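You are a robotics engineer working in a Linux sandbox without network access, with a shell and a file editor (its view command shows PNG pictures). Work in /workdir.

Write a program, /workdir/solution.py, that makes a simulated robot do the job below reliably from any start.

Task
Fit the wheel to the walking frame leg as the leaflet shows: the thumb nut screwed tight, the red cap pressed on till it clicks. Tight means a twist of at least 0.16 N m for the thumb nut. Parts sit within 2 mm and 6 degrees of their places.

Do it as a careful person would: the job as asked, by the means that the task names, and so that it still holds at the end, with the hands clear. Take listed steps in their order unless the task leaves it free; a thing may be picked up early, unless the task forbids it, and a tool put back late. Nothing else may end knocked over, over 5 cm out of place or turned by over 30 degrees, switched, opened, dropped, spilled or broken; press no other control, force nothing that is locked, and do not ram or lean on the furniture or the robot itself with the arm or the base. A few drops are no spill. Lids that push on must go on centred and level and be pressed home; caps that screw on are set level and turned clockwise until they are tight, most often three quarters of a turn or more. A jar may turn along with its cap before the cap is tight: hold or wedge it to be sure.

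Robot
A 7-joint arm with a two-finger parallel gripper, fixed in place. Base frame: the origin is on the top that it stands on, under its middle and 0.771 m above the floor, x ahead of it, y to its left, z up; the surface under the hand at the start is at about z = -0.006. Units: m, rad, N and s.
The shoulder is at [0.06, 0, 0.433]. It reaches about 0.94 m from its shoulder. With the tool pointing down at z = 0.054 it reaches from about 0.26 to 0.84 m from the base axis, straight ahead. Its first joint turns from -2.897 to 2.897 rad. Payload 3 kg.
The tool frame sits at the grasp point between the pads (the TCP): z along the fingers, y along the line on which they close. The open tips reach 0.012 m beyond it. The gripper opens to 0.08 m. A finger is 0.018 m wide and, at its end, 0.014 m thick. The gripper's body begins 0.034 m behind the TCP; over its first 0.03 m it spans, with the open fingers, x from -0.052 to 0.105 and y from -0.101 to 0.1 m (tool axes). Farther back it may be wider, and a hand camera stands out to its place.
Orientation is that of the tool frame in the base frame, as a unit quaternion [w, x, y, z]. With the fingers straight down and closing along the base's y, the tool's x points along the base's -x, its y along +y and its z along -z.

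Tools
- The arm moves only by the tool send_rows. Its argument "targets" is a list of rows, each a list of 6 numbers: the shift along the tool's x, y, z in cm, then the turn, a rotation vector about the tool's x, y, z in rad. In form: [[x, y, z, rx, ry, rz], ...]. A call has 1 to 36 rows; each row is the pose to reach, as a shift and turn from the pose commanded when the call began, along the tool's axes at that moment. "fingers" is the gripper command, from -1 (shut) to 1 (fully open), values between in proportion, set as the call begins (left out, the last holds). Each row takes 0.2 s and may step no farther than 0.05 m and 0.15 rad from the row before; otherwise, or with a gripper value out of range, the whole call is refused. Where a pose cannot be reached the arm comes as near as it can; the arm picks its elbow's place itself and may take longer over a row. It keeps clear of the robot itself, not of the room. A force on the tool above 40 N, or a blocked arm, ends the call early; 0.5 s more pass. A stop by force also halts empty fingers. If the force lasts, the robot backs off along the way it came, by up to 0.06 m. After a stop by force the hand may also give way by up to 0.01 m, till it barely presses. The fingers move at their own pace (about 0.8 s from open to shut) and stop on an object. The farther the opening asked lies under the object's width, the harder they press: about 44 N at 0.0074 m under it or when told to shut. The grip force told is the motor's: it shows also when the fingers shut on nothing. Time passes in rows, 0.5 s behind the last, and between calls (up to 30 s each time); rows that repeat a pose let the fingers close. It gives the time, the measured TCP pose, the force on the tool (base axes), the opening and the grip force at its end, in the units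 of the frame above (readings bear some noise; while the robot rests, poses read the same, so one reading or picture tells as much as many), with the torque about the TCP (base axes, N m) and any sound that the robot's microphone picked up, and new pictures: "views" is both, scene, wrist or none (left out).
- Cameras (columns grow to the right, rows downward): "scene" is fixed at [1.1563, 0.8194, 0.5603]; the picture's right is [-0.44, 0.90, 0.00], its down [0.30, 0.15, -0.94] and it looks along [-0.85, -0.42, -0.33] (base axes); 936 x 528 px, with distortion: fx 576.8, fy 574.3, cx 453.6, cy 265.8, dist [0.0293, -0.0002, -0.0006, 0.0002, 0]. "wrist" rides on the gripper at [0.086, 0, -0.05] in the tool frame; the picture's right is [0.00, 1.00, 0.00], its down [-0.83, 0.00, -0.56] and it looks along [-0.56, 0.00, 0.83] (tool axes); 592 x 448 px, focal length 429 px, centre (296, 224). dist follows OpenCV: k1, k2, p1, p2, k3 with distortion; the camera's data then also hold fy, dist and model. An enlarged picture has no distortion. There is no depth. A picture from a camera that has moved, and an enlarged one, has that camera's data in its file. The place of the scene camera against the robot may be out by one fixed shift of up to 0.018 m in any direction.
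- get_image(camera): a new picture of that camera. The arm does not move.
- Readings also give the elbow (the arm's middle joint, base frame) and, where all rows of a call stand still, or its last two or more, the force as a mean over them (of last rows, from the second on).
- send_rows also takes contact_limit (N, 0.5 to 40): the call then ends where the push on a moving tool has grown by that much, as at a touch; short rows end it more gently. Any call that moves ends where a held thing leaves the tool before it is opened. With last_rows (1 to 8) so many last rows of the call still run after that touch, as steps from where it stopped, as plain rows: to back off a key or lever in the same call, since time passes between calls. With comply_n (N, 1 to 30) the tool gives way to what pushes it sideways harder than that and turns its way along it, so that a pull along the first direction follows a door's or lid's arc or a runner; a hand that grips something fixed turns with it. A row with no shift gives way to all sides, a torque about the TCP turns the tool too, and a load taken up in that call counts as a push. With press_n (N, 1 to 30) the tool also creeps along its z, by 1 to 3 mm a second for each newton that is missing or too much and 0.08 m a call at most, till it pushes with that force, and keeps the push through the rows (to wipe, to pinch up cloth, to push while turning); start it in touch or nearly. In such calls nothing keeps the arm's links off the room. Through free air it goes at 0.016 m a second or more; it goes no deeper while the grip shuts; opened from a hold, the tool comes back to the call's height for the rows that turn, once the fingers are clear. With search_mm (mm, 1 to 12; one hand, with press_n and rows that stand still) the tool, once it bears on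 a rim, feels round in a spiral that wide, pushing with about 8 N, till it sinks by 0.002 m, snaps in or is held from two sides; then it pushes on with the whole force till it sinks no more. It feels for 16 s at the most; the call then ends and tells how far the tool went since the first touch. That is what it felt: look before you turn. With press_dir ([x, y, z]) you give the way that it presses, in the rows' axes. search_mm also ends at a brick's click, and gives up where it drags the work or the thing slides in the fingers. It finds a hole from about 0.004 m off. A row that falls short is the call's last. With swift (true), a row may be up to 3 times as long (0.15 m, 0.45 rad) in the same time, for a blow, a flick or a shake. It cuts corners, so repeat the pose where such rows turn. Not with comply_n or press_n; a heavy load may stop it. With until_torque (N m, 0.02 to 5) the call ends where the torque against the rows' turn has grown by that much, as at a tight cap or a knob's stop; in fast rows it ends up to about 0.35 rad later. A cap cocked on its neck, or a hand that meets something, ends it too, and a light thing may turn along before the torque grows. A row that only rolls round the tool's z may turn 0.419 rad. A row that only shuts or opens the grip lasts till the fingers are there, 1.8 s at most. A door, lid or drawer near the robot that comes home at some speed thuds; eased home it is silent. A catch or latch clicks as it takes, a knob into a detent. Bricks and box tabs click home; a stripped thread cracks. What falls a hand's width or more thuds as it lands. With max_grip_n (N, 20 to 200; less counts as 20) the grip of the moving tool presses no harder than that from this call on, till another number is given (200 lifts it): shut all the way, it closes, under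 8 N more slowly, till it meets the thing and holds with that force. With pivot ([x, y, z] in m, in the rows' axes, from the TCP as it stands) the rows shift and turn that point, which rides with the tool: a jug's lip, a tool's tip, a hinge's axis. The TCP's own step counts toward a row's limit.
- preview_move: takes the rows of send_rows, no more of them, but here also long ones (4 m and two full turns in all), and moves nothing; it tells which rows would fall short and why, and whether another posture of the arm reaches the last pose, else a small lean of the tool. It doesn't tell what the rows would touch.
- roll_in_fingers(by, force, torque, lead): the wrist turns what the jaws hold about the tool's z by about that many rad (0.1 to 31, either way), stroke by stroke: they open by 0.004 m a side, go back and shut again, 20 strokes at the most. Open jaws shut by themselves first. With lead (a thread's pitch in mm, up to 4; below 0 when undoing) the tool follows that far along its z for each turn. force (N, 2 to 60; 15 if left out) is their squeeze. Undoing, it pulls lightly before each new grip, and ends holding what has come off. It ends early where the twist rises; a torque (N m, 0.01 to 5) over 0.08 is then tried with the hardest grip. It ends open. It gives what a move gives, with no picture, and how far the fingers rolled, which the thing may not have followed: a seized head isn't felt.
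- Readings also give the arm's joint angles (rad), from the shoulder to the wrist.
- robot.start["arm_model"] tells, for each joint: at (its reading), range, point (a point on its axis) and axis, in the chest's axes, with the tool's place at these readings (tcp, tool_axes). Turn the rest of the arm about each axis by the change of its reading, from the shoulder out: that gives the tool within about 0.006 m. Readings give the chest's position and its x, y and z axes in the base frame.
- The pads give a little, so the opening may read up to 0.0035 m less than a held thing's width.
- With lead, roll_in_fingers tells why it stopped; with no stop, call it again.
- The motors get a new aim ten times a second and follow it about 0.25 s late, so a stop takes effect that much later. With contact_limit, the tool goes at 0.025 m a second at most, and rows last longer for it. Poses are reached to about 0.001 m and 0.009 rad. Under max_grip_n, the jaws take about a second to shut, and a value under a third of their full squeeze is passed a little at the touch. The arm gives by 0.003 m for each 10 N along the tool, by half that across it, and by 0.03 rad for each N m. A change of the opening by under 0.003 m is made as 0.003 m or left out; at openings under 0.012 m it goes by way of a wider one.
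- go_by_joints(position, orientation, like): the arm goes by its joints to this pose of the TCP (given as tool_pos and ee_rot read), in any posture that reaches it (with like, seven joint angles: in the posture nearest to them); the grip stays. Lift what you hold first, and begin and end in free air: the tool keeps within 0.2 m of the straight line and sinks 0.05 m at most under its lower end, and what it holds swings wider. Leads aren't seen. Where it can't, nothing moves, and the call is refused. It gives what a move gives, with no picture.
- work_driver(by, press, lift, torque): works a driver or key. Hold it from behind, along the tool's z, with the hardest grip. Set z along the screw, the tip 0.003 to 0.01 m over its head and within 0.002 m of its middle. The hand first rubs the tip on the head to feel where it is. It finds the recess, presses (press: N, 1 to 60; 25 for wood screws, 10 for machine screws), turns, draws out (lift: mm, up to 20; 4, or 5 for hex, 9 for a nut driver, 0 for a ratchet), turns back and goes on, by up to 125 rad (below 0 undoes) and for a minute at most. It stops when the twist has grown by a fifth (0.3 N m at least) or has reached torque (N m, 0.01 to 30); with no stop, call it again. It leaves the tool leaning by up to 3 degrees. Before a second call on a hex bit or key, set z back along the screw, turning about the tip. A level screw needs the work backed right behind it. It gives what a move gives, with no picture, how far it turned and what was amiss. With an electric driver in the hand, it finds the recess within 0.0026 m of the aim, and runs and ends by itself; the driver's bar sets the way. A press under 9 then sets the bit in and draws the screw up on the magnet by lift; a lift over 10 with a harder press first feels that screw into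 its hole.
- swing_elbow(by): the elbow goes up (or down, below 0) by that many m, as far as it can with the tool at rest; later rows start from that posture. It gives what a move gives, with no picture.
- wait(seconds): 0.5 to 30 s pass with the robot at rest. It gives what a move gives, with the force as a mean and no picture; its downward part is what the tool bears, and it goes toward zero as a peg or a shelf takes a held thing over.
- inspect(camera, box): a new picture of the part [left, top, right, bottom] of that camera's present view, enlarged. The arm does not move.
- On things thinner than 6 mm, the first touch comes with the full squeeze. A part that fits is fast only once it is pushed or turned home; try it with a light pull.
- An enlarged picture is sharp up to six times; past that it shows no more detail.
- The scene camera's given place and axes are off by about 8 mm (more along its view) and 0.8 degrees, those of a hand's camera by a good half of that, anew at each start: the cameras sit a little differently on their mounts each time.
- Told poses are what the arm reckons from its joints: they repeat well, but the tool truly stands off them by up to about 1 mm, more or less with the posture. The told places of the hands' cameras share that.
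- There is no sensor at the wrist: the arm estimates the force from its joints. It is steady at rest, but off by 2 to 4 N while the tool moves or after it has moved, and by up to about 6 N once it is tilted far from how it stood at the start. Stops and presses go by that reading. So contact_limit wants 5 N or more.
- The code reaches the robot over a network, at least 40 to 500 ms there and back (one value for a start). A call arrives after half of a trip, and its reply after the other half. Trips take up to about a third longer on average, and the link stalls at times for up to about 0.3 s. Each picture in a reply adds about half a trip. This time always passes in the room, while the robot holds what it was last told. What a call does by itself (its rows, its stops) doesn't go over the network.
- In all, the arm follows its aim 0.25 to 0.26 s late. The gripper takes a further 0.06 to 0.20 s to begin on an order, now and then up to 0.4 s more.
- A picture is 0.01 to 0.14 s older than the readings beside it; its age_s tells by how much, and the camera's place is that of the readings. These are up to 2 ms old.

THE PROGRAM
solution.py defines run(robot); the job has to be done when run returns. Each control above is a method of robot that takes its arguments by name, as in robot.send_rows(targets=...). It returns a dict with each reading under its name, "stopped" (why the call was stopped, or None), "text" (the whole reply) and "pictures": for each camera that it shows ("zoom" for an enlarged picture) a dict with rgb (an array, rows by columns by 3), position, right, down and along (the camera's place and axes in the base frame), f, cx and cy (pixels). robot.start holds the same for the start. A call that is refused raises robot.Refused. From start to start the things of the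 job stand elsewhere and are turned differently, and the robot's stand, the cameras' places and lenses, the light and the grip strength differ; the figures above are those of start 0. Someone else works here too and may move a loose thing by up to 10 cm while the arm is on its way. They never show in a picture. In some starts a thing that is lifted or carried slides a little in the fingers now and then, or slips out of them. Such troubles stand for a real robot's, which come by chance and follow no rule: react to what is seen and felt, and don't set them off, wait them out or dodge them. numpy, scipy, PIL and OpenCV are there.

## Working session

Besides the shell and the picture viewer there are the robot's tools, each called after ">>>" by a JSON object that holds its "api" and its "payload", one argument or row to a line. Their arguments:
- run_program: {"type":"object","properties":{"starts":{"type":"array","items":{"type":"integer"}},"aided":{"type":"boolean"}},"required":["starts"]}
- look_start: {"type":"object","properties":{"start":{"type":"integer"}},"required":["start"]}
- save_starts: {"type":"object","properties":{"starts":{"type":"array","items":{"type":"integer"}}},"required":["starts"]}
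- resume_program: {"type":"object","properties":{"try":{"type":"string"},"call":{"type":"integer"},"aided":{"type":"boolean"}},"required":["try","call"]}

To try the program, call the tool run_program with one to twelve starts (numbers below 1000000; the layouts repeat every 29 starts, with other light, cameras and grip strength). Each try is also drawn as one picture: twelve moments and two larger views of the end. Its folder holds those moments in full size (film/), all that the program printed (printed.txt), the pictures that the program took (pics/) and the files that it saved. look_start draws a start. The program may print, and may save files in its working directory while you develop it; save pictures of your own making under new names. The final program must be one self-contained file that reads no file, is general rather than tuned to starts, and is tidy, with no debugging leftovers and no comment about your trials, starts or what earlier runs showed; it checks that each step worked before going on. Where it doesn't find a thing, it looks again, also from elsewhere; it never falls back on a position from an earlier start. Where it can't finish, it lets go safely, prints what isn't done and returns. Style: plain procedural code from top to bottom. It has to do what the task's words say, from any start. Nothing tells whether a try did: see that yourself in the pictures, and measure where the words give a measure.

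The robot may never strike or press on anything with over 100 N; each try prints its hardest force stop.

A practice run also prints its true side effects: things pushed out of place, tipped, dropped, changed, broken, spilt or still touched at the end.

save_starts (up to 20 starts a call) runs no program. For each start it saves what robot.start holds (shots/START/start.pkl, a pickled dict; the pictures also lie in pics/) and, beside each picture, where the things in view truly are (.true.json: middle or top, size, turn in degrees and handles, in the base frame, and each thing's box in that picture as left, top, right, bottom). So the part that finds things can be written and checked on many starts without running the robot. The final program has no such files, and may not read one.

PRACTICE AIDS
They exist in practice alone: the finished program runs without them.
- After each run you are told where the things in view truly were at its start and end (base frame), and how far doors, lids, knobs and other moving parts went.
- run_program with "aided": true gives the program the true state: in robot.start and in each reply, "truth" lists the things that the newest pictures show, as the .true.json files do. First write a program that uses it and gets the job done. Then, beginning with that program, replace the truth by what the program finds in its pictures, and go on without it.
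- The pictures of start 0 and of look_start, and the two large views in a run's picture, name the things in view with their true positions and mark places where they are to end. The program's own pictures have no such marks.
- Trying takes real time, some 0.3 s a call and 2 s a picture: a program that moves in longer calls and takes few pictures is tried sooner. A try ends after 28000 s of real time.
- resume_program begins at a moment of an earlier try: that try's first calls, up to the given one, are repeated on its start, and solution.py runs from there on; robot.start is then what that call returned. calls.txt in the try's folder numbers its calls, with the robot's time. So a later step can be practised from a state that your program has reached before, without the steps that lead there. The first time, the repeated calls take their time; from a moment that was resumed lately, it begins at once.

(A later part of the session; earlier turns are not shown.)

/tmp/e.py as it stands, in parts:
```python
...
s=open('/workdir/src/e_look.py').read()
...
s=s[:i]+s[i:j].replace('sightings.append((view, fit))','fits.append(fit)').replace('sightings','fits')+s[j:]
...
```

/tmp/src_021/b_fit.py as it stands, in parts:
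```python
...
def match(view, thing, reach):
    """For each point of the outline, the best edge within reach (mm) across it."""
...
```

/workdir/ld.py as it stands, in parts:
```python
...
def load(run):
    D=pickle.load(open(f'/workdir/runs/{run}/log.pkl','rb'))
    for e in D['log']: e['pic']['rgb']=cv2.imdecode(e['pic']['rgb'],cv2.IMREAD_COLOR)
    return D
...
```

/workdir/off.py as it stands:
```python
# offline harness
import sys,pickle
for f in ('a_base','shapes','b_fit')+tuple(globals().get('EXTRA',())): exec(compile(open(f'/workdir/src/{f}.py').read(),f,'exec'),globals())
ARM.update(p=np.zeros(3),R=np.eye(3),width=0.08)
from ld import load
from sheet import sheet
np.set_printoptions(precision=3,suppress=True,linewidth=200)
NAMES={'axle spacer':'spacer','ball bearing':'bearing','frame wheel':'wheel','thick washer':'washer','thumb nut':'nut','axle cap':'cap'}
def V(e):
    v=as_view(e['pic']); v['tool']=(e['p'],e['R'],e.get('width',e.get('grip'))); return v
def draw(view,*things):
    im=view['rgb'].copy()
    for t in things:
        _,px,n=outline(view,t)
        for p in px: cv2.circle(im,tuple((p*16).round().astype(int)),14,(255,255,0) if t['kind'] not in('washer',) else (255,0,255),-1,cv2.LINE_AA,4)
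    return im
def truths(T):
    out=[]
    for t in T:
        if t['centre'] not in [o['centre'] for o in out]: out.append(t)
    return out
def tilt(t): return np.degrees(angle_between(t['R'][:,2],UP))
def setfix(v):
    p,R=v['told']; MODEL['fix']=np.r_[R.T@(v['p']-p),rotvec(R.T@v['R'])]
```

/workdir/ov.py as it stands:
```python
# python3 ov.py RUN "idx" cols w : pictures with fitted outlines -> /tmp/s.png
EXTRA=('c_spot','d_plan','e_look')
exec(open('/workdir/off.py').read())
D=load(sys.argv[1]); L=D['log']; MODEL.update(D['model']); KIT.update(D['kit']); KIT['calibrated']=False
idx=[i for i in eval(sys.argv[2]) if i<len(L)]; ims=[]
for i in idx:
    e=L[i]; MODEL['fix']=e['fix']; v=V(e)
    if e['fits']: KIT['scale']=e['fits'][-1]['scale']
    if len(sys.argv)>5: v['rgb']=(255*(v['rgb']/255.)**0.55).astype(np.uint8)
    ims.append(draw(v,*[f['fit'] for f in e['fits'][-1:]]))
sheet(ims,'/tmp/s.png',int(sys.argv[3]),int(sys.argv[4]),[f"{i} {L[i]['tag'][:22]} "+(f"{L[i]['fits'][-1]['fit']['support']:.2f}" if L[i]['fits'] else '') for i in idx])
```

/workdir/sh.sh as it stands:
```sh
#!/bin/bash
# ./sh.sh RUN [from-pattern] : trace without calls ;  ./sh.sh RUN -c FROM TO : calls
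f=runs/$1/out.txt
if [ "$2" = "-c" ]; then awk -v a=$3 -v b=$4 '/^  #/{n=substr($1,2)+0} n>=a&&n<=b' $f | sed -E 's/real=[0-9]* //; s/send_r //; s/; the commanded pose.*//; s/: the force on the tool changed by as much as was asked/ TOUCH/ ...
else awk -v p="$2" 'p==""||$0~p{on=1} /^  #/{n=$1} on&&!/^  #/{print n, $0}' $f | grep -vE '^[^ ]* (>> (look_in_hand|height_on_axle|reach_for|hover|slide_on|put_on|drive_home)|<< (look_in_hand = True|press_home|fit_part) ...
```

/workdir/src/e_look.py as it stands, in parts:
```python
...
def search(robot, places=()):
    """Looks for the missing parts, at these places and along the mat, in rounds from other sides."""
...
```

View /workdir/runs/023_start71/film.png

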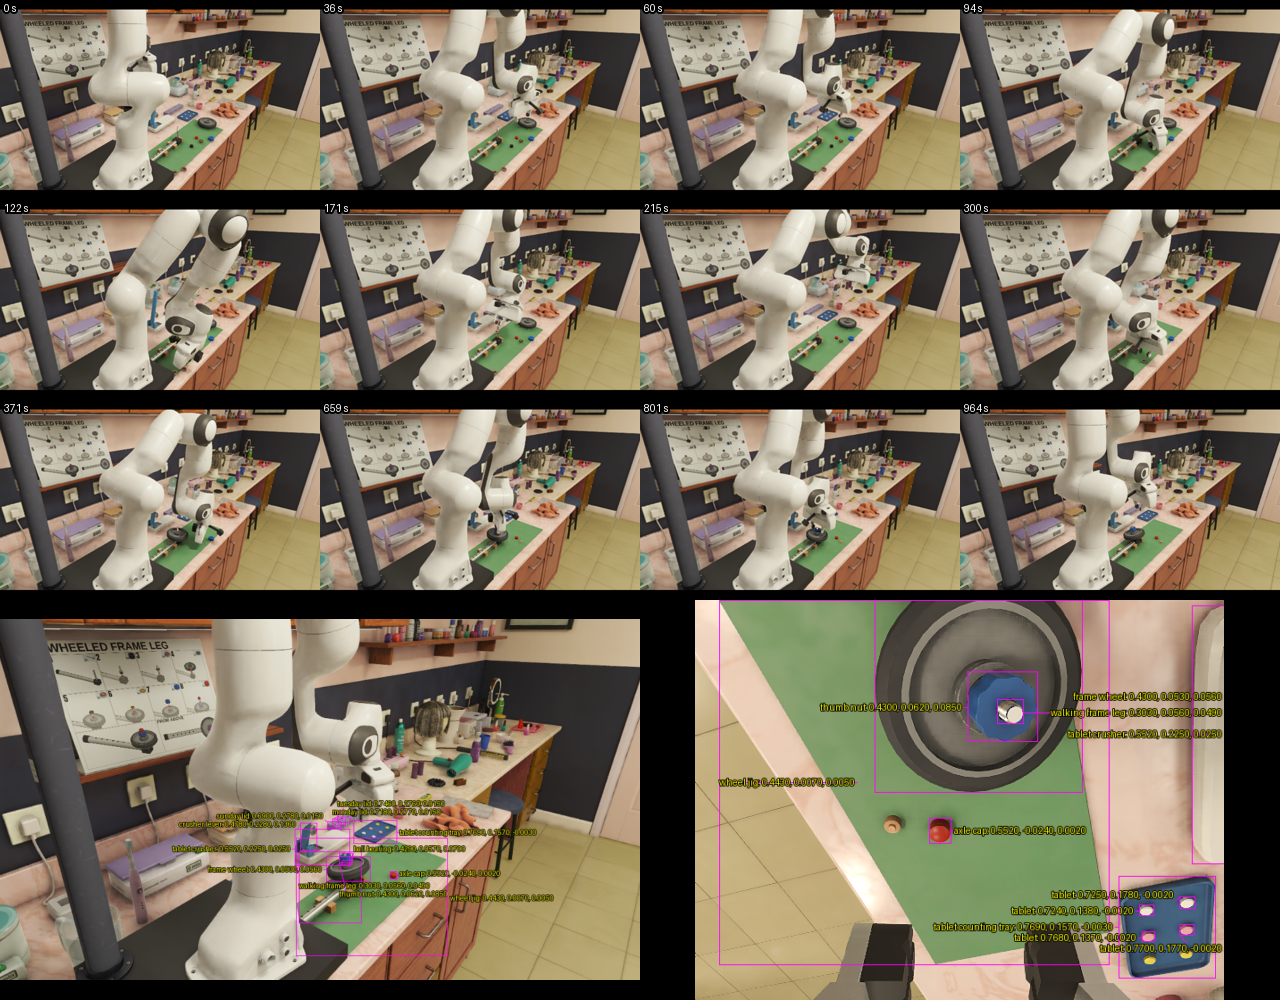

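```bash
cd /workdir && awk '/^  #/{n=substr($1,2)+0} n>=294&&n<=333' runs/023_start71/out.txt | sed -E 's/real=[0-9]* //; s/send_r //; s/<drive_home<fit_part//; s/<drive_home//' | cut -c1-420
```

```text
  #294 picture 76 close_picture<look_at_axle<height_on_axle
FIT pic 76 fit_axle<look_at_axle<height_on_axle axle sup 0.76 p [0.4429 0.0394 0.0998] tilt 0.2 d [-0.4, -0.1, 0.0]  cpu 0.0
  #295 picture 77 close_picture<height_on_axle
FIT pic 77 height_on_axle nut sup 0.81 p [0.4429 0.0396 0.0903] tilt 0.5 d [-0.0, 0.1, -0.9]  cpu 0.1
<< height_on_axle = 0.007731
>> screw_down -17.7
  #296 set_jaws<screw_down t=432.9 [0.4433, 0.051, 0.1633] F [-1.7, -0.1, -1.0] Mz -0.11 q [0.08, 0.18, 0.04, 2.75, -0.03, 0.21, -1.15] w 0.045 {'fingers': 0.116} 
  #297 move<travel<look_at_axle<screw_down t=434.5 [0.4472, 0.0491, 0.1643] F [-2.4, 0.9, 0.0] Mz 0.02 q [0.15, 0.18, -0.02, 2.74, 0.03, 0.22, -0.78] w 0.045 {} 
  #298 picture 78 close_picture<look_at_axle<screw_down
FIT pic 78 fit_axle<look_at_axle<screw_down axle sup 0.74 p [0.4427 0.0396 0.0998] tilt 0.1 d [-0.2, 0.1, 0.0]  cpu 0.0
  #299 move<screw_down t=436.8 [0.4428, 0.0393, 0.1335] F [-1.9, 0.6, -0.9] Mz -0.04 q [0.13, 0.29, -0.02, 2.73, 0.04, 0.13, -0.81] w 0.045 {} 
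  #300 move<feel<screw_down t=439.8 [0.4426, 0.0398, 0.0924] F [-0.9, 0.2, 0.4] Mz -0.11 q [0.12, 0.44, -0.01, 2.68, 0.04, 0.02, -0.81] w 0.045 {'contact_limit': 7} 
  #301 roll_i screw_down t=507.3 [0.4423, 0.0395, 0.0877] F [-1.2, 1.6, -1.2] Mz -0.17 q [0.63, 0.52, -0.3, 2.57, 1.13, 0.17, 1.86] w 0.048 {'by': 20, 'lead': 1.5, 'torque': 0.3} fingers rolled: 19.199 / strokes: 7
  #302 move<feel<screw_down t=508.6 [0.4423, 0.0392, 0.093] F [0.0, 1.4, -1.6] Mz -0.19 q [0.65, 0.5, -0.33, 2.58, 1.1, 0.18, 1.88] w 0.048 {'contact_limit': 7} 
  #303 roll_i screw_down t=580.5 [0.4407, 0.0399, 0.0888] F [-0.7, -0.6, -0.2] Mz -0.1 q [0.32, 0.47, -0.07, 2.64, 0.7, 0.04, 0.72] w 0.0477 {'by': 20, 'lead': 1.5, 'torque': 0.3} fingers rolled: 14.87 / strokes: 7 / stopped: the twist at the wrist rose to the torque asked for
  #304 move<feel<screw_down t=581.8 [0.4427, 0.0391, 0.0929] F [-0.3, -0.2, -1.3] Mz -0.15 q [0.34, 0.46, -0.09, 2.64, 0.69, 0.06, 0.73] w 0.0477 {'contact_limit': 7} 
  #305 roll_i screw_down t=659.4 [0.442, 0.0406, 0.093] F [-0.9, 0.3, -0.1] Mz -0.17 q [-0.27, 0.47, 0.18, 2.62, -0.88, 0.1, -1.56] w 0.0468 {'by': 20, 'lead': 1.5, 'torque': 0.3} fingers rolled: 10.088 / strokes: 8 / stopped: the twist at the wrist rose to the torque asked for
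  #306 move<feel<screw_down t=660.5 [0.4425, 0.0398, 0.093] F [-1.7, 1.2, 0.0] Mz -0.19 q [-0.27, 0.48, 0.18, 2.62, -0.88, 0.1, -1.56] w 0.0468 {'contact_limit': 7} 
  #307 roll_i screw_down t=690.7 [0.4423, 0.0388, 0.0917] F [0.1, 0.2, -1.5] Mz -0.04 q [0.11, 0.45, 0.01, 2.69, 0.11, 0.01, 0.07] w 0.048 {'by': 20, 'lead': 1.5, 'torque': 0.3} fingers rolled: 5.533 / strokes: 4 / stopped: the twist at the wrist rose to the torque asked for
  #308 move<feel<screw_down t=691.8 [0.4431, 0.0394, 0.0927] F [-0.2, -0.3, -2.0] Mz -0.05 q [0.11, 0.44, 0.01, 2.68, 0.11, 0.01, 0.07] w 0.048 {'contact_limit': 7} 
  #309 roll_i screw_down t=706.7 [0.4424, 0.0389, 0.0924] F [-2.7, 0.9, -1.4] Mz -0.04 q [0.19, 0.45, -0.0, 2.67, 0.38, 0.02, 0.45] w 0.0465 {'by': 20, 'lead': 1.5, 'torque': 0.3} fingers rolled: 0.524 / strokes: 2 / stopped: the twist at the wrist rose to the torque asked for
  #310 move<feel<screw_down t=707.7 [0.4431, 0.0396, 0.0923] F [-2.1, 1.2, -1.9] Mz -0.01 q [0.19, 0.45, -0.01, 2.67, 0.38, 0.02, 0.46] w 0.0465 {'contact_limit': 7} 
  #311 roll_i screw_down t=759.1 [0.4401, 0.0391, 0.0916] F [-1.8, 0.2, -0.6] Mz -0.06 q [0.17, 0.45, -0.01, 2.68, 0.26, 0.02, 0.18] w 0.0468 {'by': 20, 'lead': 1.5, 'torque': 0.3} fingers rolled: 6.912 / strokes: 6 / stopped: the twist at the wrist rose to the torque asked for
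  #312 move<feel<screw_down t=760.1 [0.4423, 0.0395, 0.0928] F [-1.5, 0.1, -0.9] Mz 0.05 q [0.17, 0.44, -0.01, 2.68, 0.26, 0.03, 0.19] w 0.0468 {'contact_limit': 7} 
  #313 roll_i screw_down t=800.8 [0.4385, 0.0397, 0.0932] F [-0.7, 1.5, -1.2] Mz -0.18 q [0.14, 0.44, 0.01, 2.68, 0.23, 0.04, 0.1] w 0.0474 {'by': 20, 'lead': 1.5, 'torque': 0.3} fingers rolled: 3.944 / strokes: 5 / stopped: the twist at the wrist rose to the torque asked for
  #314 move<feel<screw_down t=802.0 [0.4433, 0.0399, 0.092] F [-1.9, 0.0, -0.8] Mz -0.12 q [0.14, 0.44, 0.01, 2.67, 0.22, 0.05, 0.1] w 0.0474 {'contact_limit': 7} 
  #315 roll_i screw_down t=818.4 [0.4394, 0.0374, 0.0946] F [-0.5, 0.8, -1.2] Mz -0.18 q [0.13, 0.43, 0.0, 2.69, 0.18, 0.04, 0.04] w 0.0471 {'by': 20, 'lead': 1.5, 'torque': 0.3} fingers rolled: 0.838 / strokes: 2 / stopped: the twist at the wrist rose to the torque asked for
  #316 move<withdraw<screw_down t=819.9 [0.4389, 0.037, 0.1352] F [-1.3, -0.3, -1.3] Mz -0.09 q [0.18, 0.28, -0.05, 2.74, 0.16, 0.14, 0.07] w 0.0471 {} 
<< screw_down = False
>> height_on_axle nut -17.7
  #317 move<travel<look_at_axle<height_on_axle t=821.1 [0.4532, 0.0423, 0.1636] F [-1.8, -0.1, -1.6] Mz 0.05 q [0.24, 0.2, -0.11, 2.72, 0.1, 0.22, 0.12] w 0.0471 {} 
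  #318 picture 79 close_picture<look_at_axle<height_on_axle
FIT pic 79 fit_axle<look_at_axle<height_on_axle axle sup 0.86 p [0.4333 0.04   0.0998] tilt 0.2 d [-9.4, 0.4, 0.0]  cpu 0.0
  #319 picture 80 close_picture<height_on_axle
FIT pic 80 height_on_axle nut sup 0.81 p [0.4333 0.04   0.0827] tilt 0.6 d [0.0, 0.0, -8.4]  cpu 0.1
<< height_on_axle = 0.000172
>> screw_down -17.7
  #320 set_jaws<screw_down t=823.6 [0.4532, 0.0423, 0.1633] F [-1.7, 0.0, -1.8] Mz 0.04 q [0.24, 0.2, -0.11, 2.72, 0.1, 0.22, 0.12] w 0.0443 {'fingers': 0.116} 
  #321 go_by_ sweep<travel<look_at_axle<screw_down t=825.9 [0.437, 0.0498, 0.1641] F [-1.2, 0.0, -1.3] Mz -0.1 q [0.11, 0.17, 0.02, 2.77, -0.02, 0.2, -0.75] w 0.0443 {} 
  #322 picture 81 close_picture<look_at_axle<screw_down
FIT pic 81 fit_axle<look_at_axle<screw_down axle sup 0.89 p [0.4332 0.0396 0.0998] tilt 0.1 d [-0.1, -0.4, 0.0]  cpu 0.0
  #323 move<screw_down t=827.9 [0.4329, 0.0402, 0.1326] F [-0.9, -0.3, -0.3] Mz -0.02 q [0.09, 0.28, 0.01, 2.76, -0.02, 0.1, -0.76] w 0.0443 {} 
  #324 move<settle<screw_down t=829.1 [0.4336, 0.0394, 0.1326] F [-2.2, -0.1, -0.1] Mz 0.07 q [0.09, 0.28, 0.01, 2.76, -0.03, 0.1, -0.77] w 0.0443 {} 
  #325 move<feel<screw_down t=832.0 [0.4338, 0.0394, 0.0923] F [-2.0, 0.7, -0.5] Mz 0.07 q [0.1, 0.44, -0.0, 2.71, -0.04, -0.01, -0.77] w 0.0443 {'contact_limit': 7} 
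  #326 roll_i screw_down t=848.2 [0.4338, 0.0393, 0.0919] F [-0.6, 1.3, 0.1] Mz -0.1 q [0.08, 0.44, 0.01, 2.71, -0.08, -0.02, -0.76] w 0.0477 {'by': 20, 'lead': 1.5, 'torque': 0.3} fingers rolled: 1.03 / strokes: 2 / stopped: the twist at the wrist rose to the torque asked for
  #327 move<feel<screw_down t=849.3 [0.4331, 0.0401, 0.0929] F [-0.2, 0.3, -0.7] Mz -0.05 q [0.08, 0.44, 0.01, 2.72, -0.08, -0.01, -0.76] w 0.0477 {'contact_limit': 7} 
  #328 roll_i screw_down t=922.9 [0.4299, 0.0397, 0.091] F [-1.1, 1.6, 0.4] Mz 0.03 q [0.16, 0.44, 0.02, 2.71, 0.31, -0.01, -0.02] w 0.0474 {'by': 20, 'lead': 1.5, 'torque': 0.3} fingers rolled: 14.608 / strokes: 7 / stopped: the twist at the wrist rose to the torque asked for
  #329 move<feel<screw_down t=923.9 [0.4328, 0.0391, 0.0928] F [-1.1, 1.2, -1.0] Mz -0.01 q [0.16, 0.44, 0.01, 2.7, 0.3, 0.0, -0.02] w 0.0474 {'contact_limit': 7} 
  #330 roll_i screw_down t=952.9 [0.4302, 0.0406, 0.0903] F [-1.3, 1.0, -0.5] Mz -0.07 q [0.39, 0.47, -0.1, 2.65, 0.88, 0.06, 0.98] w 0.0 {'by': 20, 'lead': 1.5, 'torque': 0.3} fingers rolled: 1.78 / strokes: 3 / stopped: the grip shut on nothing
  #331 move<withdraw<screw_down t=954.4 [0.4287, 0.0406, 0.1349] F [-0.4, -0.3, -1.9] Mz -0.08 q [0.62, 0.3, -0.35, 2.73, 0.69, 0.17, 1.15] w 0.0 {} 
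<< screw_down = False
>> height_on_axle nut -17.7
  #332 move<travel<look_at_axle<height_on_axle t=955.6 [0.4375, 0.0295, 0.1637] F [-1.6, 0.1, -1.4] Mz -0.13 q [0.74, 0.21, -0.55, 2.75, 0.48, 0.24, 1.28] w 0.0 {} 
  #333 picture 82 close_picture<look_at_axle<height_on_axle
FIT pic 82 fit_axle<look_at_axle<height_on_axle axle sup 0.19 p [0.4387 0.0361 0.0998] tilt 0.0 d [5.4, -3.5, 0.0]  cpu 0.0
```

```bash
cd /workdir && cat > rl.py <<'P'
import sys,glob,re
for f in sorted(sum([glob.glob(f'/workdir/runs/{a}*/out.txt') for a in sys.argv[1:]],[])):
    o=[];t0=0;ax=[]
    on=False
    for l in open(f):
        m=re.search(r' t=([\d.]+)',l)
        if 'roll_i' in l:
            o.append('%s/%s%s(%.0fs)'%(re.search(r'rolled: ([-\d.]+)',l)[1],re.search(r'strokes: (\d+)',l)[1],'T' if 'torque asked' in l else ('!'+l.split('stopped:')[1].strip()[:30] if 'stopped:' in l else ''),float(m[1])-t0)); on=True
        elif on and 'fit_axle' in l and l.startswith('FIT'): o.append('shift'+re.search(r' d (\[.*?\])',l)[1]); on=False
        if m: t0=float(m[1])
    print(f.split('/')[-2],' '.join(o))
P
python3 rl.py 016 017 018 019 020 021 023; grep -i "grip" runs/023_start71/calls.txt | head -3; sed -n 295,303p runs/023_start71/calls.txt | cut -c1-300; ls runs/023_start71
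```

```text
016_start12 
016_start15 19.024/7(68s) 15.708/6(65s) 3.648/4T(36s) 0.017/2T(12s) shift[0.2, -0.8, 0.0]
016_start16 18.675/7(65s) 15.708/6(62s) 6.353/5T(45s) 0.017/2T(12s) shift[-0.3, -0.6, 0.0]
016_start17 19.024/7(67s) 15.708/6(63s) 9.931/6T(58s) 0.0/2T(12s) shift[-1.9, -1.0, 0.0]
016_start18 
016_start19 19.024/7(66s) 15.708/6(64s) 3.211/4T(35s) 0.017/2T(12s) shift[-0.5, -1.1, 0.0]
016_start29 19.024/7(67s) 15.708/6(65s) 7.679/5T(49s) 0.035/2T(13s) shift[-2.2, -2.4, 0.0]
016_start30 19.024/7(66s) 12.636/7T(69s) 0.279/2T(14s) shift[-4.3, 0.8, -0.0]
019_start12 19.024/7(67s) 14.416/7T(72s) 0.017/2T(13s) shift[-1.0, -1.6, 0.0]
019_start18 17.977/7(71s) 16.406/6(64s) 1.518/4T(34s) 0.035/2T(14s) shift[0.2, -0.5, 0.0]
019_start31 15.533/6(60s) 15.708/6(64s) 6.772/5T(48s) 0.035/2T(13s) shift[0.7, -0.4, 0.0]
019_start32 19.024/7(64s) 15.708/6(63s) 5.445/4T(37s) 0.035/2T(12s) shift[-0.4, 0.0, 0.0]
019_start33 19.024/7(65s) 15.708/6(63s) 4.084/4T(36s) 0.017/2T(13s) shift[-0.2, -0.2, 0.1]
019_start34 19.024/7(66s) 15.708/6(63s) 6.336/5T(46s) 0.035/2T(12s) shift[-1.7, 4.6, 0.0]
019_start35 19.199/7(67s) 15.708/6(65s) 9.756/6T(60s) 0.506/2T(15s) 0.035/2T(13s) shift[-0.2, 0.0, 0.1]
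019_start36 19.024/7(69s) 15.708/6(65s) 11.083/6T(63s) 0.035/2T(13s) shift[0.4, 0.4, 0.0]
020_start35 19.199/7(67s) 15.533/6(65s) 9.495/6T(58s) 0.035/2T(13s) shift[-1.9, -0.5, 0.0]
020_start37 19.024/7(64s) 15.708/6(62s) 0.192/2T(21s) 0.035/2T(12s) shift[-0.3, 0.3, 0.0]
020_start38 18.675/7(69s) 15.708/6(64s) 0.367/2T(23s) 0.035/2T(13s) shift[0.4, -1.6, 0.0]
020_start39 19.024/7(66s) 12.636/7T(70s) 0.506/2T(15s) 0.401/2T(15s) 0.506/2T(15s) 0.401/2T(15s) 0.506/2T(24s) 0.401/2T(15s) shift[-0.4, -0.6, 0.0] 0.192/2T(13s) 0.873/2T(16s) 0.401/2T(14s) 0.035/2T(13s) shift[-0.0, 0.6, 0.0]
020_start40 19.024/7(69s) 15.708/6(66s) 5.428/4T(38s) 0.017/2T(13s) shift[0.5, 1.0, 0.0]
020_start41 19.024/7(65s) 14.416/7T(70s) 0.017/2T(12s) shift[-1.7, -1.6, 0.0]
020_start42 19.199/7(66s) 14.87/7T(71s) 0.017/2T(12s) shift[-0.8, 1.4, 0.0]
020_start44 19.024/7(68s) 15.708/6(65s) 3.648/4T(37s) 0.017/2T(13s) shift[-0.5, -0.4, 0.0]
021_start43 19.024/7(65s) 15.708/6(63s) 7.243/5T(47s) 0.017/2T(12s) shift[-2.0, -0.8, 0.0]
021_start45 18.675/7(67s) 15.708/6(63s) 6.353/5T(46s) 0.035/2T(12s) shift[-0.3, -1.2, 0.0]
021_start46 19.024/7(66s) 15.708/6(64s) 9.931/6T(58s) 0.017/2T(12s) shift[0.4, 0.3, 0.0]
021_start47 17.628/7(66s) 16.755/6(66s) 1.71/3T(26s) 0.017/2T(13s) shift[-1.1, -0.5, 0.0]
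021_start48 19.024/7(66s) 15.708/6(64s) 3.648/4T(35s) 0.017/2T(12s) shift[-0.4, 0.0, 0.0]
021_start58 19.024/7(67s) 15.708/6(64s) 7.697/5T(49s) 0.017/2T(13s) shift[-0.4, 0.2, 0.0]
021_start59 19.024/7(67s) 11.973/6T(63s) 0.017/2T(13s) shift[0.1, 0.5, 0.0]
021_start60 15.359/6(60s) 15.882/6(65s) 6.789/5T(49s) 0.035/2T(12s) shift[1.4, -0.3, 0.0]
021_start61 
021_start62 19.024/7(65s) 15.708/6(62s) 4.102/4T(35s) 0.017/2T(12s) shift[0.0, -0.2, 0.0]
021_start67 18.5/7(68s) 15.882/6(65s) 0.384/2T(23s) 0.035/2T(13s) shift[0.1, -0.4, 0.0]
021_start70 19.024/7(68s) 14.416/7T(72s) 0.035/2T(13s) shift[-0.5, -0.8, 0.0]
023_start61 19.024/7(66s) 15.708/6(63s) 6.353/5T(45s) 0.384/2T(14s) 0.384/2T(14s) 0.401/2T(14s) 0.035/2T(12s) shift[-1.5, -0.0, 0.0]
023_start63 19.024/7(69s) 15.708/6(65s) 5.445/4T(38s) 0.017/2T(13s) shift[0.0, 0.3, 0.0]
023_start64 19.199/7(67s) 15.533/6(65s) 9.495/6T(59s) 0.035/2T(13s) shift[0.8, 0.5, 0.0]
023_start65 19.024/7(66s) 15.708/6(63s) 10.821/6T(59s) 0.017/2T(12s) shift[-0.8, -0.4, 0.0]
023_start66 19.024/7(66s) 15.708/6(63s) 0.559/2T(24s) 0.035/2T(12s) shift[-0.5, 0.4, 0.0]
023_start68 19.024/7(66s) 12.636/7T(68s) 3.752/5T(39s) 0.855/2T(16s) 3.229/5T(36s) 4.102/4T(30s) 1.641/3T(18s) 0.035/2T(13s) shift[-0.2, 0.3, 0.0]
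023_start69 19.024/7(66s) 15.708/6(63s) 5.445/4T(37s) 0.035/2T(13s) shift[0.5, 0.4, 0.0]
023_start71 19.199/7(68s) 14.87/7T(72s) 10.088/8T(78s) 5.533/4T(30s) 0.524/2T(15s) 6.912/6T(51s) 3.944/5T(41s) 0.838/2T(16s) shift[-9.4, 0.4, 0.0] 1.03/2T(16s) 14.608/7T(74s) 1.78/3!the grip shut on nothing(29s) shift[5.4, -3.5, 0.0]
023_start72 19.024/7(65s) 15.708/6(61s) 7.679/5T(46s) 0.035/2T(12s) shift[-3.4, -0.5, 0.0]
023_start73 19.024/7(66s) 15.708/6(64s) 3.63/4T(35s) 0.017/2T(13s) shift[-0.5, 0.1, 0.0]
023_start74 
023_start75 19.024/7(66s) 15.708/6(64s) 9.931/6T(59s) 0.0/2T(12s) shift[-1.2, -0.2, 0.0]
295 431.3 s inspect
296 432.9 s send_rows
297 434.5 s send_rows
298 434.9 s inspect
299 436.8 s send_rows
300 439.8 s send_rows
301 507.3 s roll_in_fingers
302 508.6 s send_rows
303 580.5 s roll_in_fingers
calls.txt
film
film.png
log.pkl
out.txt
pics
printed.txt
solution.py
```

```bash
cd /workdir && cat > ax.py <<'P'
import sys,glob,re,pickle,numpy as np
for f in sorted(sum([glob.glob(f'/workdir/runs/{a}*/out.txt') for a in sys.argv[1:]],[])):
    o=[];p0=None;last=None;ev=[]
    A=pickle.load(open(f.replace('out.txt','log.pkl'),'rb'))['kit'].get('leg_axes')
    for l in open(f):
        m=re.match(r'>> (slide_on|press_home|screw_down|fit_part|pick)\s*(\w*)',l)
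        if m: ev.append(m[2][:3].upper() if m[1]=='fit_part' else m[1][:5])
        if l.startswith('FIT') and 'fit_axle<look_at' in l and float(l.split()[6])>0.45:
            p=np.array(re.search(r' p \[(.*?)\]',l)[1].split(),float)
            if p0 is None: p0=last=p
            d=(p-last)@A*1000
            if np.hypot(*d[:2])>1.2: o.append('%s[%.1f,%.1f]'%('+'.join(e for e in ev if e!='pick'),d[0],d[1]))
            last=p; ev=[]
    if p0 is not None: print(f.split('/')[-2],' '.join(o),'TOTAL',np.round((last-p0)@A*1000,1)[:2])
P
python3 ax.py 020 021 023
```

```text
020_start35 [-2.0,-0.0] TOTAL [-3.5 -0.7]
020_start37 slide[-1.3,-0.5] TOTAL [-0.1 -0.3]
020_start38 slide[-1.9,-0.4] press[-0.8,1.1] [0.6,-1.4] [-1.5,-0.7] TOTAL [-2.3  0. ]
020_start39 slide[-2.0,-0.2] [-1.8,-0.5] TOTAL [-4.1 -0.3]
020_start40 WHE+slide[-1.7,-0.4] TOTAL [-3.1  1. ]
020_start41 [-2.3,0.4] TOTAL [-2.  -0.6]
020_start42 slide[-1.2,0.7] [-2.3,-0.7] [-0.9,1.4] TOTAL [-4.4  0. ]
020_start44 [1.5,-0.1] TOTAL [-0.5 -0.2]
021_start43 slide[-1.4,-1.2] slide[0.0,1.2] [-1.8,-1.0] TOTAL [-4.  -0.9]
021_start45 slide[-1.3,-0.3] slide[-1.2,-0.0] [-1.3,0.1] TOTAL [-2.8 -0.3]
021_start46 slide[-1.4,-0.3] TOTAL [-2.   0.3]
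021_start47 [-1.4,0.5] [-0.7,1.0] slide[-1.3,0.1] TOTAL [-2.2 -0.4]
021_start48  TOTAL [-0.2 -0. ]
021_start58  TOTAL [-1.  -0.5]
021_start59  TOTAL [-1.7 -0.3]
021_start60 [0.1,-1.4] TOTAL [ 0.3 -1.4]
021_start61  TOTAL [-0.8 -0.4]
021_start62  TOTAL [-0.8 -0.8]
021_start67 slide[-1.4,-0.5] TOTAL [-2.  -0.5]
021_start70  TOTAL [0.1 0.8]
023_start61 [-0.9,1.2] TOTAL [-2.9  0.8]
023_start63 slide[-1.0,-0.7] TOTAL [-1.3 -0.7]
023_start64 WHE+slide[-1.5,0.2] TOTAL [-1.1 -0.7]
023_start65  TOTAL [-2.2 -0.5]
023_start66 slide[-1.4,0.1] TOTAL [-3.8 -0.3]
023_start68  TOTAL [-2.  -0.2]
023_start69 [-3.6,0.6] TOTAL [-4.4 -0.1]
023_start71 slide[-1.3,0.0] [-9.4,0.0] TOTAL [-11.   -0.8]
023_start72 [-3.4,-0.7] slide[-3.1,-0.1] TOTAL [-7.8  0.2]
023_start73 slide[-1.4,-0.4] TOTAL [-2.3 -0.4]
023_start74 press[3.3,-3.9] [-3.9,3.7] TOTAL [-0.6 -0.2]
023_start75 slide[-1.5,0.2] [-1.2,-0.3] TOTAL [-2.7 -0.7]
```

```bash
cd /workdir && ./sh.sh 023_start74 'fit_part wheel' | head -90; python3 ov.py 023_start74 "51,52,64,65,66,68" 3 520
```

```text
#156 >> fit_part wheel -49.7 -1.5
#156 >> clear_way_for_wheel -49.7
#156 >> search
#160 FIT pic 39 fit_lying<scan<search cap sup 0.89 p [0.1205 0.3725 0.0225] tilt 13.2 d [4.2, -0.8, 20.1] 
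#161 FIT pic 40 fit_lying<scan<search cap sup 0.37 p [-0.1297  0.4837  0.0056] tilt 8.3 d [8.0, -9.6, 3.1] 
#162 FIT pic 41 fit_lying<scan<search bearing sup 0.77 p [ 0.123   0.3689 -0.0006] tilt 0.3 d [0.7, -0.4, -0.0] 
#165 FIT pic 43 fit_lying<scan<search washer sup 0.77 p [0.2093 0.6786 0.0053] tilt 0.3 d [-0.0, 0.3, -0.2] 
#166 FIT pic 44 fit_lying<scan<search nut sup 0.77 p [0.1526 0.6918 0.0034] tilt 0.4 d [3.4, -2.2, -0.7] 
#167 FIT pic 45 fit_lying<scan<search cap sup 0.85 p [0.1661 0.637  0.0015] tilt 0.3 d [2.8, -0.3, -0.9] 
#170 FIT pic 47 fit_lying<scan<search wheel sup 0.84 p [0.1891 0.8151 0.0116] tilt 0.1 d [4.7, 10.9, -0.9] 
#170 << search = None
#170 >> pick <cap [0.1661 0.637  0.0015]> .
#174 FIT pic 48 fit_lying<reach_for<pick cap sup 0.87 p [0.1663 0.6372 0.0023] tilt 0.3 d [0.2, 0.2, 0.8] 
#174 << reach_for = <cap [0.1663 0.6372 0.0023]> <plan cost 0.05 p [0.1663 0.6372 0.0117] yaw -120 lean 0>
#180 FIT pic 49 look_in_hand<pick<clear_way_for_wheel cap sup 0.78 p [0.1668 0.6376 0.0512] tilt 0.3 d [0.1, 0.5, -0.3] 
#180    held [-0.2435 -0.0856  9.455 ] axis [-0.002   0.0043 -1.    ]
#180 << pick = True
#180 >> put_down
#182 FIT pic 50 look_in_hand<put_down<clear_way_for_wheel cap sup 0.74 p [0.2007 0.719  0.0403] tilt 0.2 d [-0.0, -0.6, -2.3] 
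#182    held [ 0.2644 -0.3738 11.749 ] axis [ 0.004  -0.0037 -1.    ]
#186 << put_down = None
#186 << clear_way_for_wheel = None
#186 >> pick <wheel [0.1891 0.8151 0.0116]> .
#189 FIT pic 51 fit_lying<reach_for<pick wheel sup 0.80 p [0.1894 0.8148 0.0121] tilt 0.1 d [0.2, -0.2, 0.5] 
#189 << reach_for = <wheel [0.1894 0.8148 0.0121]> <plan cost 0.49 p [0.1892 0.8142 0.0364] yaw -105 lean -26>
#195 FIT pic 52 look_in_hand<pick wheel sup 0.37 p [0.1805 0.7994 0.0588] tilt 16.0 d [-3.3, 2.8, 1.1] 
#195 FIT pic 52 look_in_hand<pick wheel sup 0.27 p [0.179  0.7868 0.0572] tilt 17.6 d [-4.8, -9.8, -0.5] 
#195 << look_in_hand = False
#198 >> lost .
#198 >> search .
#202 FIT pic 54 fit_lying<scan<search wheel sup 0.85 p [0.1839 0.7974 0.0117] tilt 0.1 d [2.2, 6.2, -0.8] 
#202 << search = None
#202 << lost = None
#202 << pick = False
#202 >> clear_way_for_wheel -49.7
#202 >> search
#205 FIT pic 56 fit_lying<scan<search cap sup 0.90 p [0.1204 0.3728 0.0227] tilt 12.5 d [3.8, -0.2, 20.3] 
#206 FIT pic 57 fit_lying<scan<search bearing sup 0.79 p [ 0.1236  0.368  -0.004 ] tilt 10.5 d [1.1, -1.0, -3.4] 
#209 FIT pic 59 fit_lying<scan<search washer sup 0.75 p [0.2093 0.6786 0.0057] tilt 0.5 d [0.6, -0.0, 0.1] 
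#210 FIT pic 60 fit_lying<scan<search nut sup 0.79 p [0.1527 0.692  0.0034] tilt 0.6 d [4.1, 0.6, -0.8] 
#211 FIT pic 61 fit_lying<scan<search cap sup 0.86 p [0.201  0.7198 0.0017] tilt 0.3 d [3.3, 1.2, -0.7] 
#214 FIT pic 63 fit_lying<scan<search wheel sup 0.85 p [0.1837 0.7973 0.0117] tilt 0.1 d [1.5, 2.1, -0.8] 
#214 << search = None
#214 << clear_way_for_wheel = None
#214 >> pick <wheel [0.1837 0.7973 0.0117]> .
#217 FIT pic 64 fit_lying<reach_for<pick wheel sup 0.83 p [0.1839 0.7971 0.0119] tilt 0.2 d [0.2, -0.2, 0.2] 
#217 << reach_for = <wheel [0.1839 0.7971 0.0119]> <plan cost 0.34 p [0.1838 0.7976 0.0355] yaw -75 lean -17>
#223 FIT pic 65 look_in_hand<pick wheel sup 0.67 p [0.1874 0.7843 0.0592] tilt 0.1 d [0.7, 0.9, 0.1] 
#223    held [ 7.1954 -0.2668 22.422 ] axis [-0.2938  0.0015 -0.9559]
#223 << pick = True
#227 FIT pic 66 look_in_hand<hover wheel sup 0.40 p [0.0895 0.6109 0.1197] tilt 0.7 d [0.0, -0.7, -5.2] 
#227 FIT pic 66 look_in_hand<hover wheel sup 0.39 p [0.0907 0.6061 0.1247] tilt 15.4 d [1.2, -5.5, -0.2] 
#227 << look_in_hand = False
#227 << hover = False
#231 FIT pic 67 look_in_hand<hover wheel sup 0.43 p [0.0891 0.6118 0.1197] tilt 0.6 d [0.4, -0.3, -5.0] 
#231 FIT pic 67 look_in_hand<hover wheel sup 0.38 p [0.0824 0.6182 0.1225] tilt 14.3 d [-6.3, 6.1, -2.2] 
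#231 << look_in_hand = False
#231 << hover = False
#235 FIT pic 68 look_in_hand<hover wheel sup 0.43 p [0.0899 0.6119 0.12  ] tilt 0.4 d [0.5, 0.0, -5.0] 
#235 FIT pic 68 look_in_hand<hover wheel sup 0.40 p [0.0896 0.6107 0.1238] tilt 15.4 d [0.2, -1.3, -1.2] 
#235 << look_in_hand = False
#235 << hover = False
#235 >> put_down
#235 >> let_go
#235 >> put_down
#238 << let_go = None
```

View /tmp/s.png

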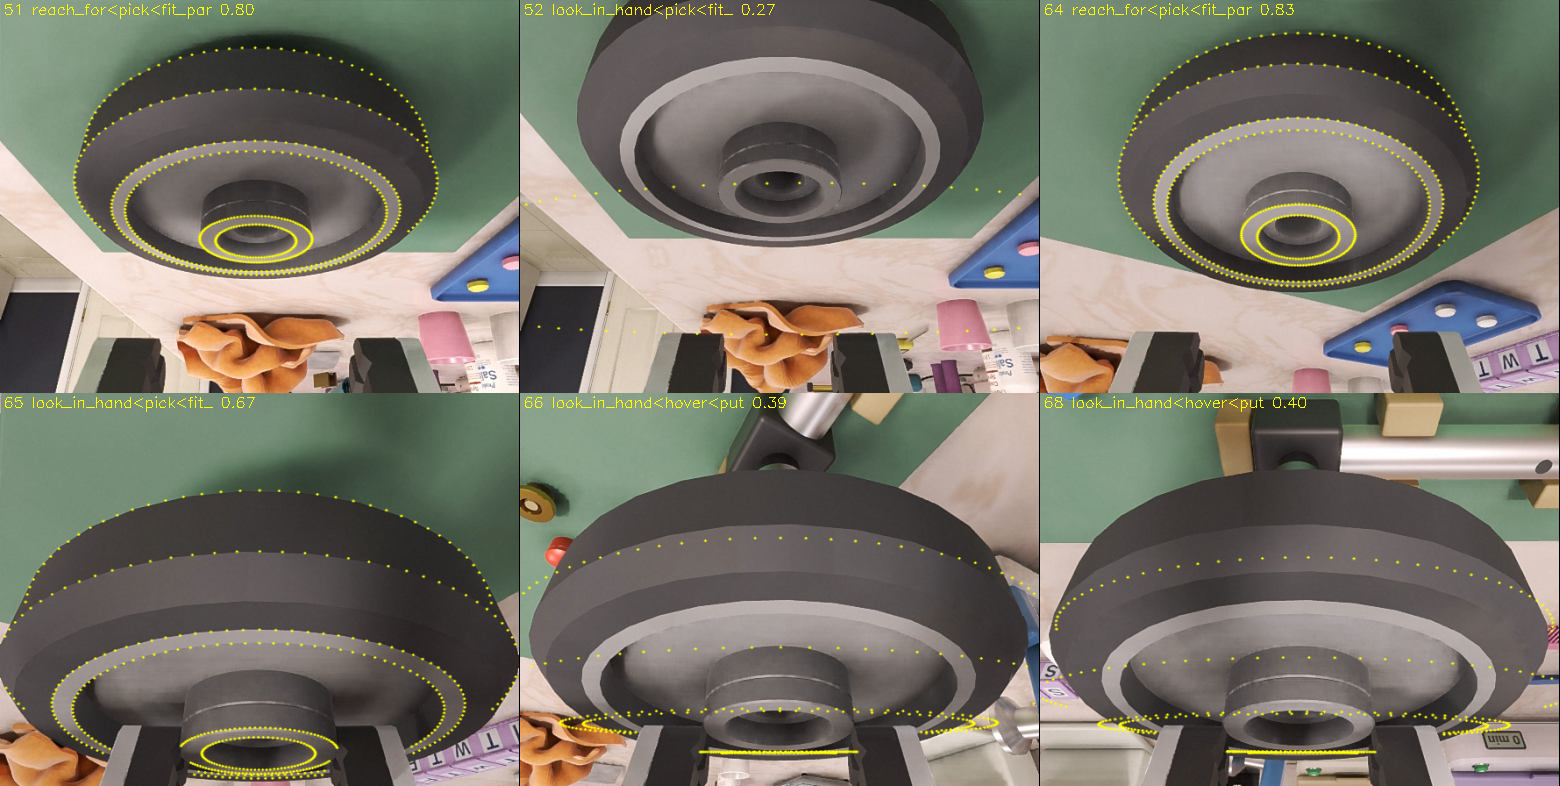

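```bash
cd /workdir && cat ov.py rp.py; ./sh.sh 023_start74 -c 190 197; ./sh.sh 023_start74 -c 218 238
```

```text
# python3 ov.py RUN "idx" cols w : pictures with fitted outlines -> /tmp/s.png
EXTRA=('c_spot','d_plan','e_look')
exec(open('/workdir/off.py').read())
D=load(sys.argv[1]); L=D['log']; MODEL.update(D['model']); KIT.update(D['kit']); KIT['calibrated']=False
idx=[i for i in eval(sys.argv[2]) if i<len(L)]; ims=[]
for i in idx:
    e=L[i]; MODEL['fix']=e['fix']; v=V(e)
    if e['fits']: KIT['scale']=e['fits'][-1]['scale']
    if len(sys.argv)>5: v['rgb']=(255*(v['rgb']/255.)**0.55).astype(np.uint8)
    ims.append(draw(v,*[f['fit'] for f in e['fits'][-1:]]))
sheet(ims,'/tmp/s.png',int(sys.argv[3]),int(sys.argv[4]),[f"{i} {L[i]['tag'][:22]} "+(f"{L[i]['fits'][-1]['fit']['support']:.2f}" if L[i]['fits'] else '') for i in idx])
# replay helper: exec after setting RUN
EXTRA=('c_spot','d_plan','e_look','f_task')
exec(open('/workdir/off.py').read())
def use(run):
    D=load(run); MODEL.update(D['model']); KIT.clear(); KIT.update(D['kit']); KIT.setdefault('loose',[]); return D
  #190 move<feel<ease<pick t=235.8 [0.1885, 0.8125, 0.0398] F [-1.7, 1.7, 0.8] Mz 0.13 w 0.048 {'lim': 7} 
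  #191 move<ease<pick<fit_part t=237.3 [0.1891, 0.8137, 0.0374] F [-2.1, 1.6, 1.0] Mz 0.17 w 0.048 {'lim': 7} 
  #192 set_jaws<pick<fit_part t=238.8 [0.189, 0.8136, 0.0373] F [-2.1, 1.4, 0.6] Mz 0.19 w 0.0374 {'fingers': -1.0} 
  #193 move<pick<fit_part t=239.8 [0.1891, 0.8141, 0.0421] F [-2.5, 1.1, -1.4] Mz 0.16 w 0.0374 {} 
  #194 move<pick<fit_part t=241.0 [0.1834, 0.7955, 0.0829] F [-2.0, 2.8, -1.1] Mz -0.13 w 0.0331 {} 
>> look_in_hand
  #195 picture 52 close_picture<look_in_hand<pick<fit_part
FIT pic 52 look_in_hand<pick<fit_part wheel sup 0.37 p [0.1805 0.7994 0.0588] tilt 16.0 d [-3.3, 2.8, 1.1]  cpu 0.4
FIT pic 52 look_in_hand<pick<fit_part wheel sup 0.27 p [0.179  0.7868 0.0572] tilt 17.6 d [-4.8, -9.8, -0.5]  cpu 0.6
<< look_in_hand = False
  #196 move<feel<pick<fit_part t=242.8 [0.1835, 0.7954, 0.0818] F [-2.1, 2.6, -0.8] Mz -0.1 w 0.0 {'lim': 7} stopped in row 1: the held thing left the tool
  #197 set_jaws<pick<fit_part t=244.4 [0.1834, 0.7954, 0.0818] F [-2.2, 2.6, -0.8] Mz -0.12 w 0.0478 {'fingers': 0.191} 
  #218 move<feel<ease<pick t=266.8 [0.1837, 0.7961, 0.0408] F [-1.0, 1.5, -0.8] Mz 0.19 w 0.0478 {'lim': 7} 
  #219 move<ease<pick<fit_part t=268.6 [0.1845, 0.7982, 0.0356] F [-1.8, 0.6, 0.2] Mz 0.08 w 0.0478 {'lim': 7} 
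  #220 set_jaws<pick<fit_part t=270.1 [0.1843, 0.7982, 0.0356] F [-1.7, 0.8, 0.1] Mz 0.06 w 0.0372 {'fingers': -1.0} 
  #221 move<pick<fit_part t=271.1 [0.1842, 0.7981, 0.0406] F [-1.3, 1.7, -2.1] Mz 0.05 w 0.0372 {} 
  #222 move<pick<fit_part t=272.4 [0.1871, 0.7845, 0.0827] F [-2.7, 1.3, -1.6] Mz 0.02 w 0.0372 {} 
>> look_in_hand
  #223 picture 65 close_picture<look_in_hand<pick<fit_part
FIT pic 65 look_in_hand<pick<fit_part wheel sup 0.67 p [0.1874 0.7843 0.0592] tilt 0.1 d [0.7, 0.9, 0.1]  cpu 0.4
<< look_in_hand = True
   held [ 7.1954 -0.2668 22.422 ] axis [-0.2938  0.0015 -0.9559]
<< pick = True
>> put_on_axle wheel -49.7 -1.5
>> hover .
  #224 move<travel<hover<put_on_axle t=274.4 [0.1817, 0.7495, 0.1604] F [-2.2, 3.4, -2.1] Mz 0.04 w 0.0367 {} 
  #225 go_by_ sweep<travel<hover<put_on_axle t=276.3 [0.0892, 0.6123, 0.172] F [-0.8, 3.0, -2.6] Mz 0.1 w 0.0367 {} 
  #226 move<hover<put_on_axle<fit_part t=277.6 [0.0891, 0.6118, 0.1484] F [-1.8, 0.9, -0.4] Mz 0.07 w 0.0367 {} 
>> look_in_hand
  #227 picture 66 close_picture<look_in_hand<hover<put_on_axle
FIT pic 66 look_in_hand<hover<put_on_axle wheel sup 0.40 p [0.0895 0.6109 0.1197] tilt 0.7 d [0.0, -0.7, -5.2]  cpu 0.4
FIT pic 66 look_in_hand<hover<put_on_axle wheel sup 0.39 p [0.0907 0.6061 0.1247] tilt 15.4 d [1.2, -5.5, -0.2]  cpu 0.6
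<< look_in_hand = False
<< hover = False
>> hover .
  #228 move<travel<hover<put_on_axle t=279.7 [0.0888, 0.6115, 0.1601] F [-0.2, 2.9, -2.1] Mz 0.12 w 0.0367 {} 
  #229 go_by_ sweep<travel<hover<put_on_axle t=281.4 [0.0899, 0.6119, 0.1724] F [-2.2, -0.2, -2.5] Mz -0.15 w 0.0367 {} 
  #230 move<hover<put_on_axle<fit_part t=283.1 [0.0883, 0.6121, 0.1482] F [-1.8, 0.3, 0.0] Mz 0.07 w 0.0367 {} 
>> look_in_hand
  #231 picture 67 close_picture<look_in_hand<hover<put_on_axle
FIT pic 67 look_in_hand<hover<put_on_axle wheel sup 0.43 p [0.0891 0.6118 0.1197] tilt 0.6 d [0.4, -0.3, -5.0]  cpu 0.4
FIT pic 67 look_in_hand<hover<put_on_axle wheel sup 0.38 p [0.0824 0.6182 0.1225] tilt 14.3 d [-6.3, 6.1, -2.2]  cpu 0.6
<< look_in_hand = False
<< hover = False
>> hover .
  #232 move<travel<hover<put_on_axle t=285.1 [0.0887, 0.6124, 0.1606] F [-2.1, 1.5, -3.2] Mz 0.05 w 0.0367 {} 
  #233 go_by_ sweep<travel<hover<put_on_axle t=286.8 [0.0897, 0.6121, 0.1717] F [-2.6, 1.4, -2.2] Mz 0.15 w 0.0367 {} 
  #234 move<hover<put_on_axle<fit_part t=288.0 [0.089, 0.6118, 0.1485] F [-1.6, 1.6, -1.3] Mz 0.26 w 0.0367 {} 
>> look_in_hand
  #235 picture 68 close_picture<look_in_hand<hover<put_on_axle
FIT pic 68 look_in_hand<hover<put_on_axle wheel sup 0.43 p [0.0899 0.6119 0.12  ] tilt 0.4 d [0.5, 0.0, -5.0]  cpu 0.4
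FIT pic 68 look_in_hand<hover<put_on_axle wheel sup 0.40 p [0.0896 0.6107 0.1238] tilt 15.4 d [0.2, -1.3, -1.2]  cpu 0.6
<< look_in_hand = False
<< hover = False
>> put_down
>> let_go
>> put_down
  #236 move<feel<let_go t=292.1 [0.0888, 0.6124, 0.1128] F [-2.3, -0.2, 1.6] Mz 0.0 w 0.0084 {'lim': 5} stopped in row 11: the held thing left the tool
  #237 set_jaws<let_go t=293.3 [0.0888, 0.6124, 0.1127] F [-2.4, 0.9, 0.9] Mz -0.01 w 0.0302 {'fingers': -0.25} 
  #238 move<let_go t=295.2 [0.0888, 0.6125, 0.2158] F [-0.6, -0.1, -1.5] Mz 0.02 w 0.0302 {} 
<< let_go = None
```

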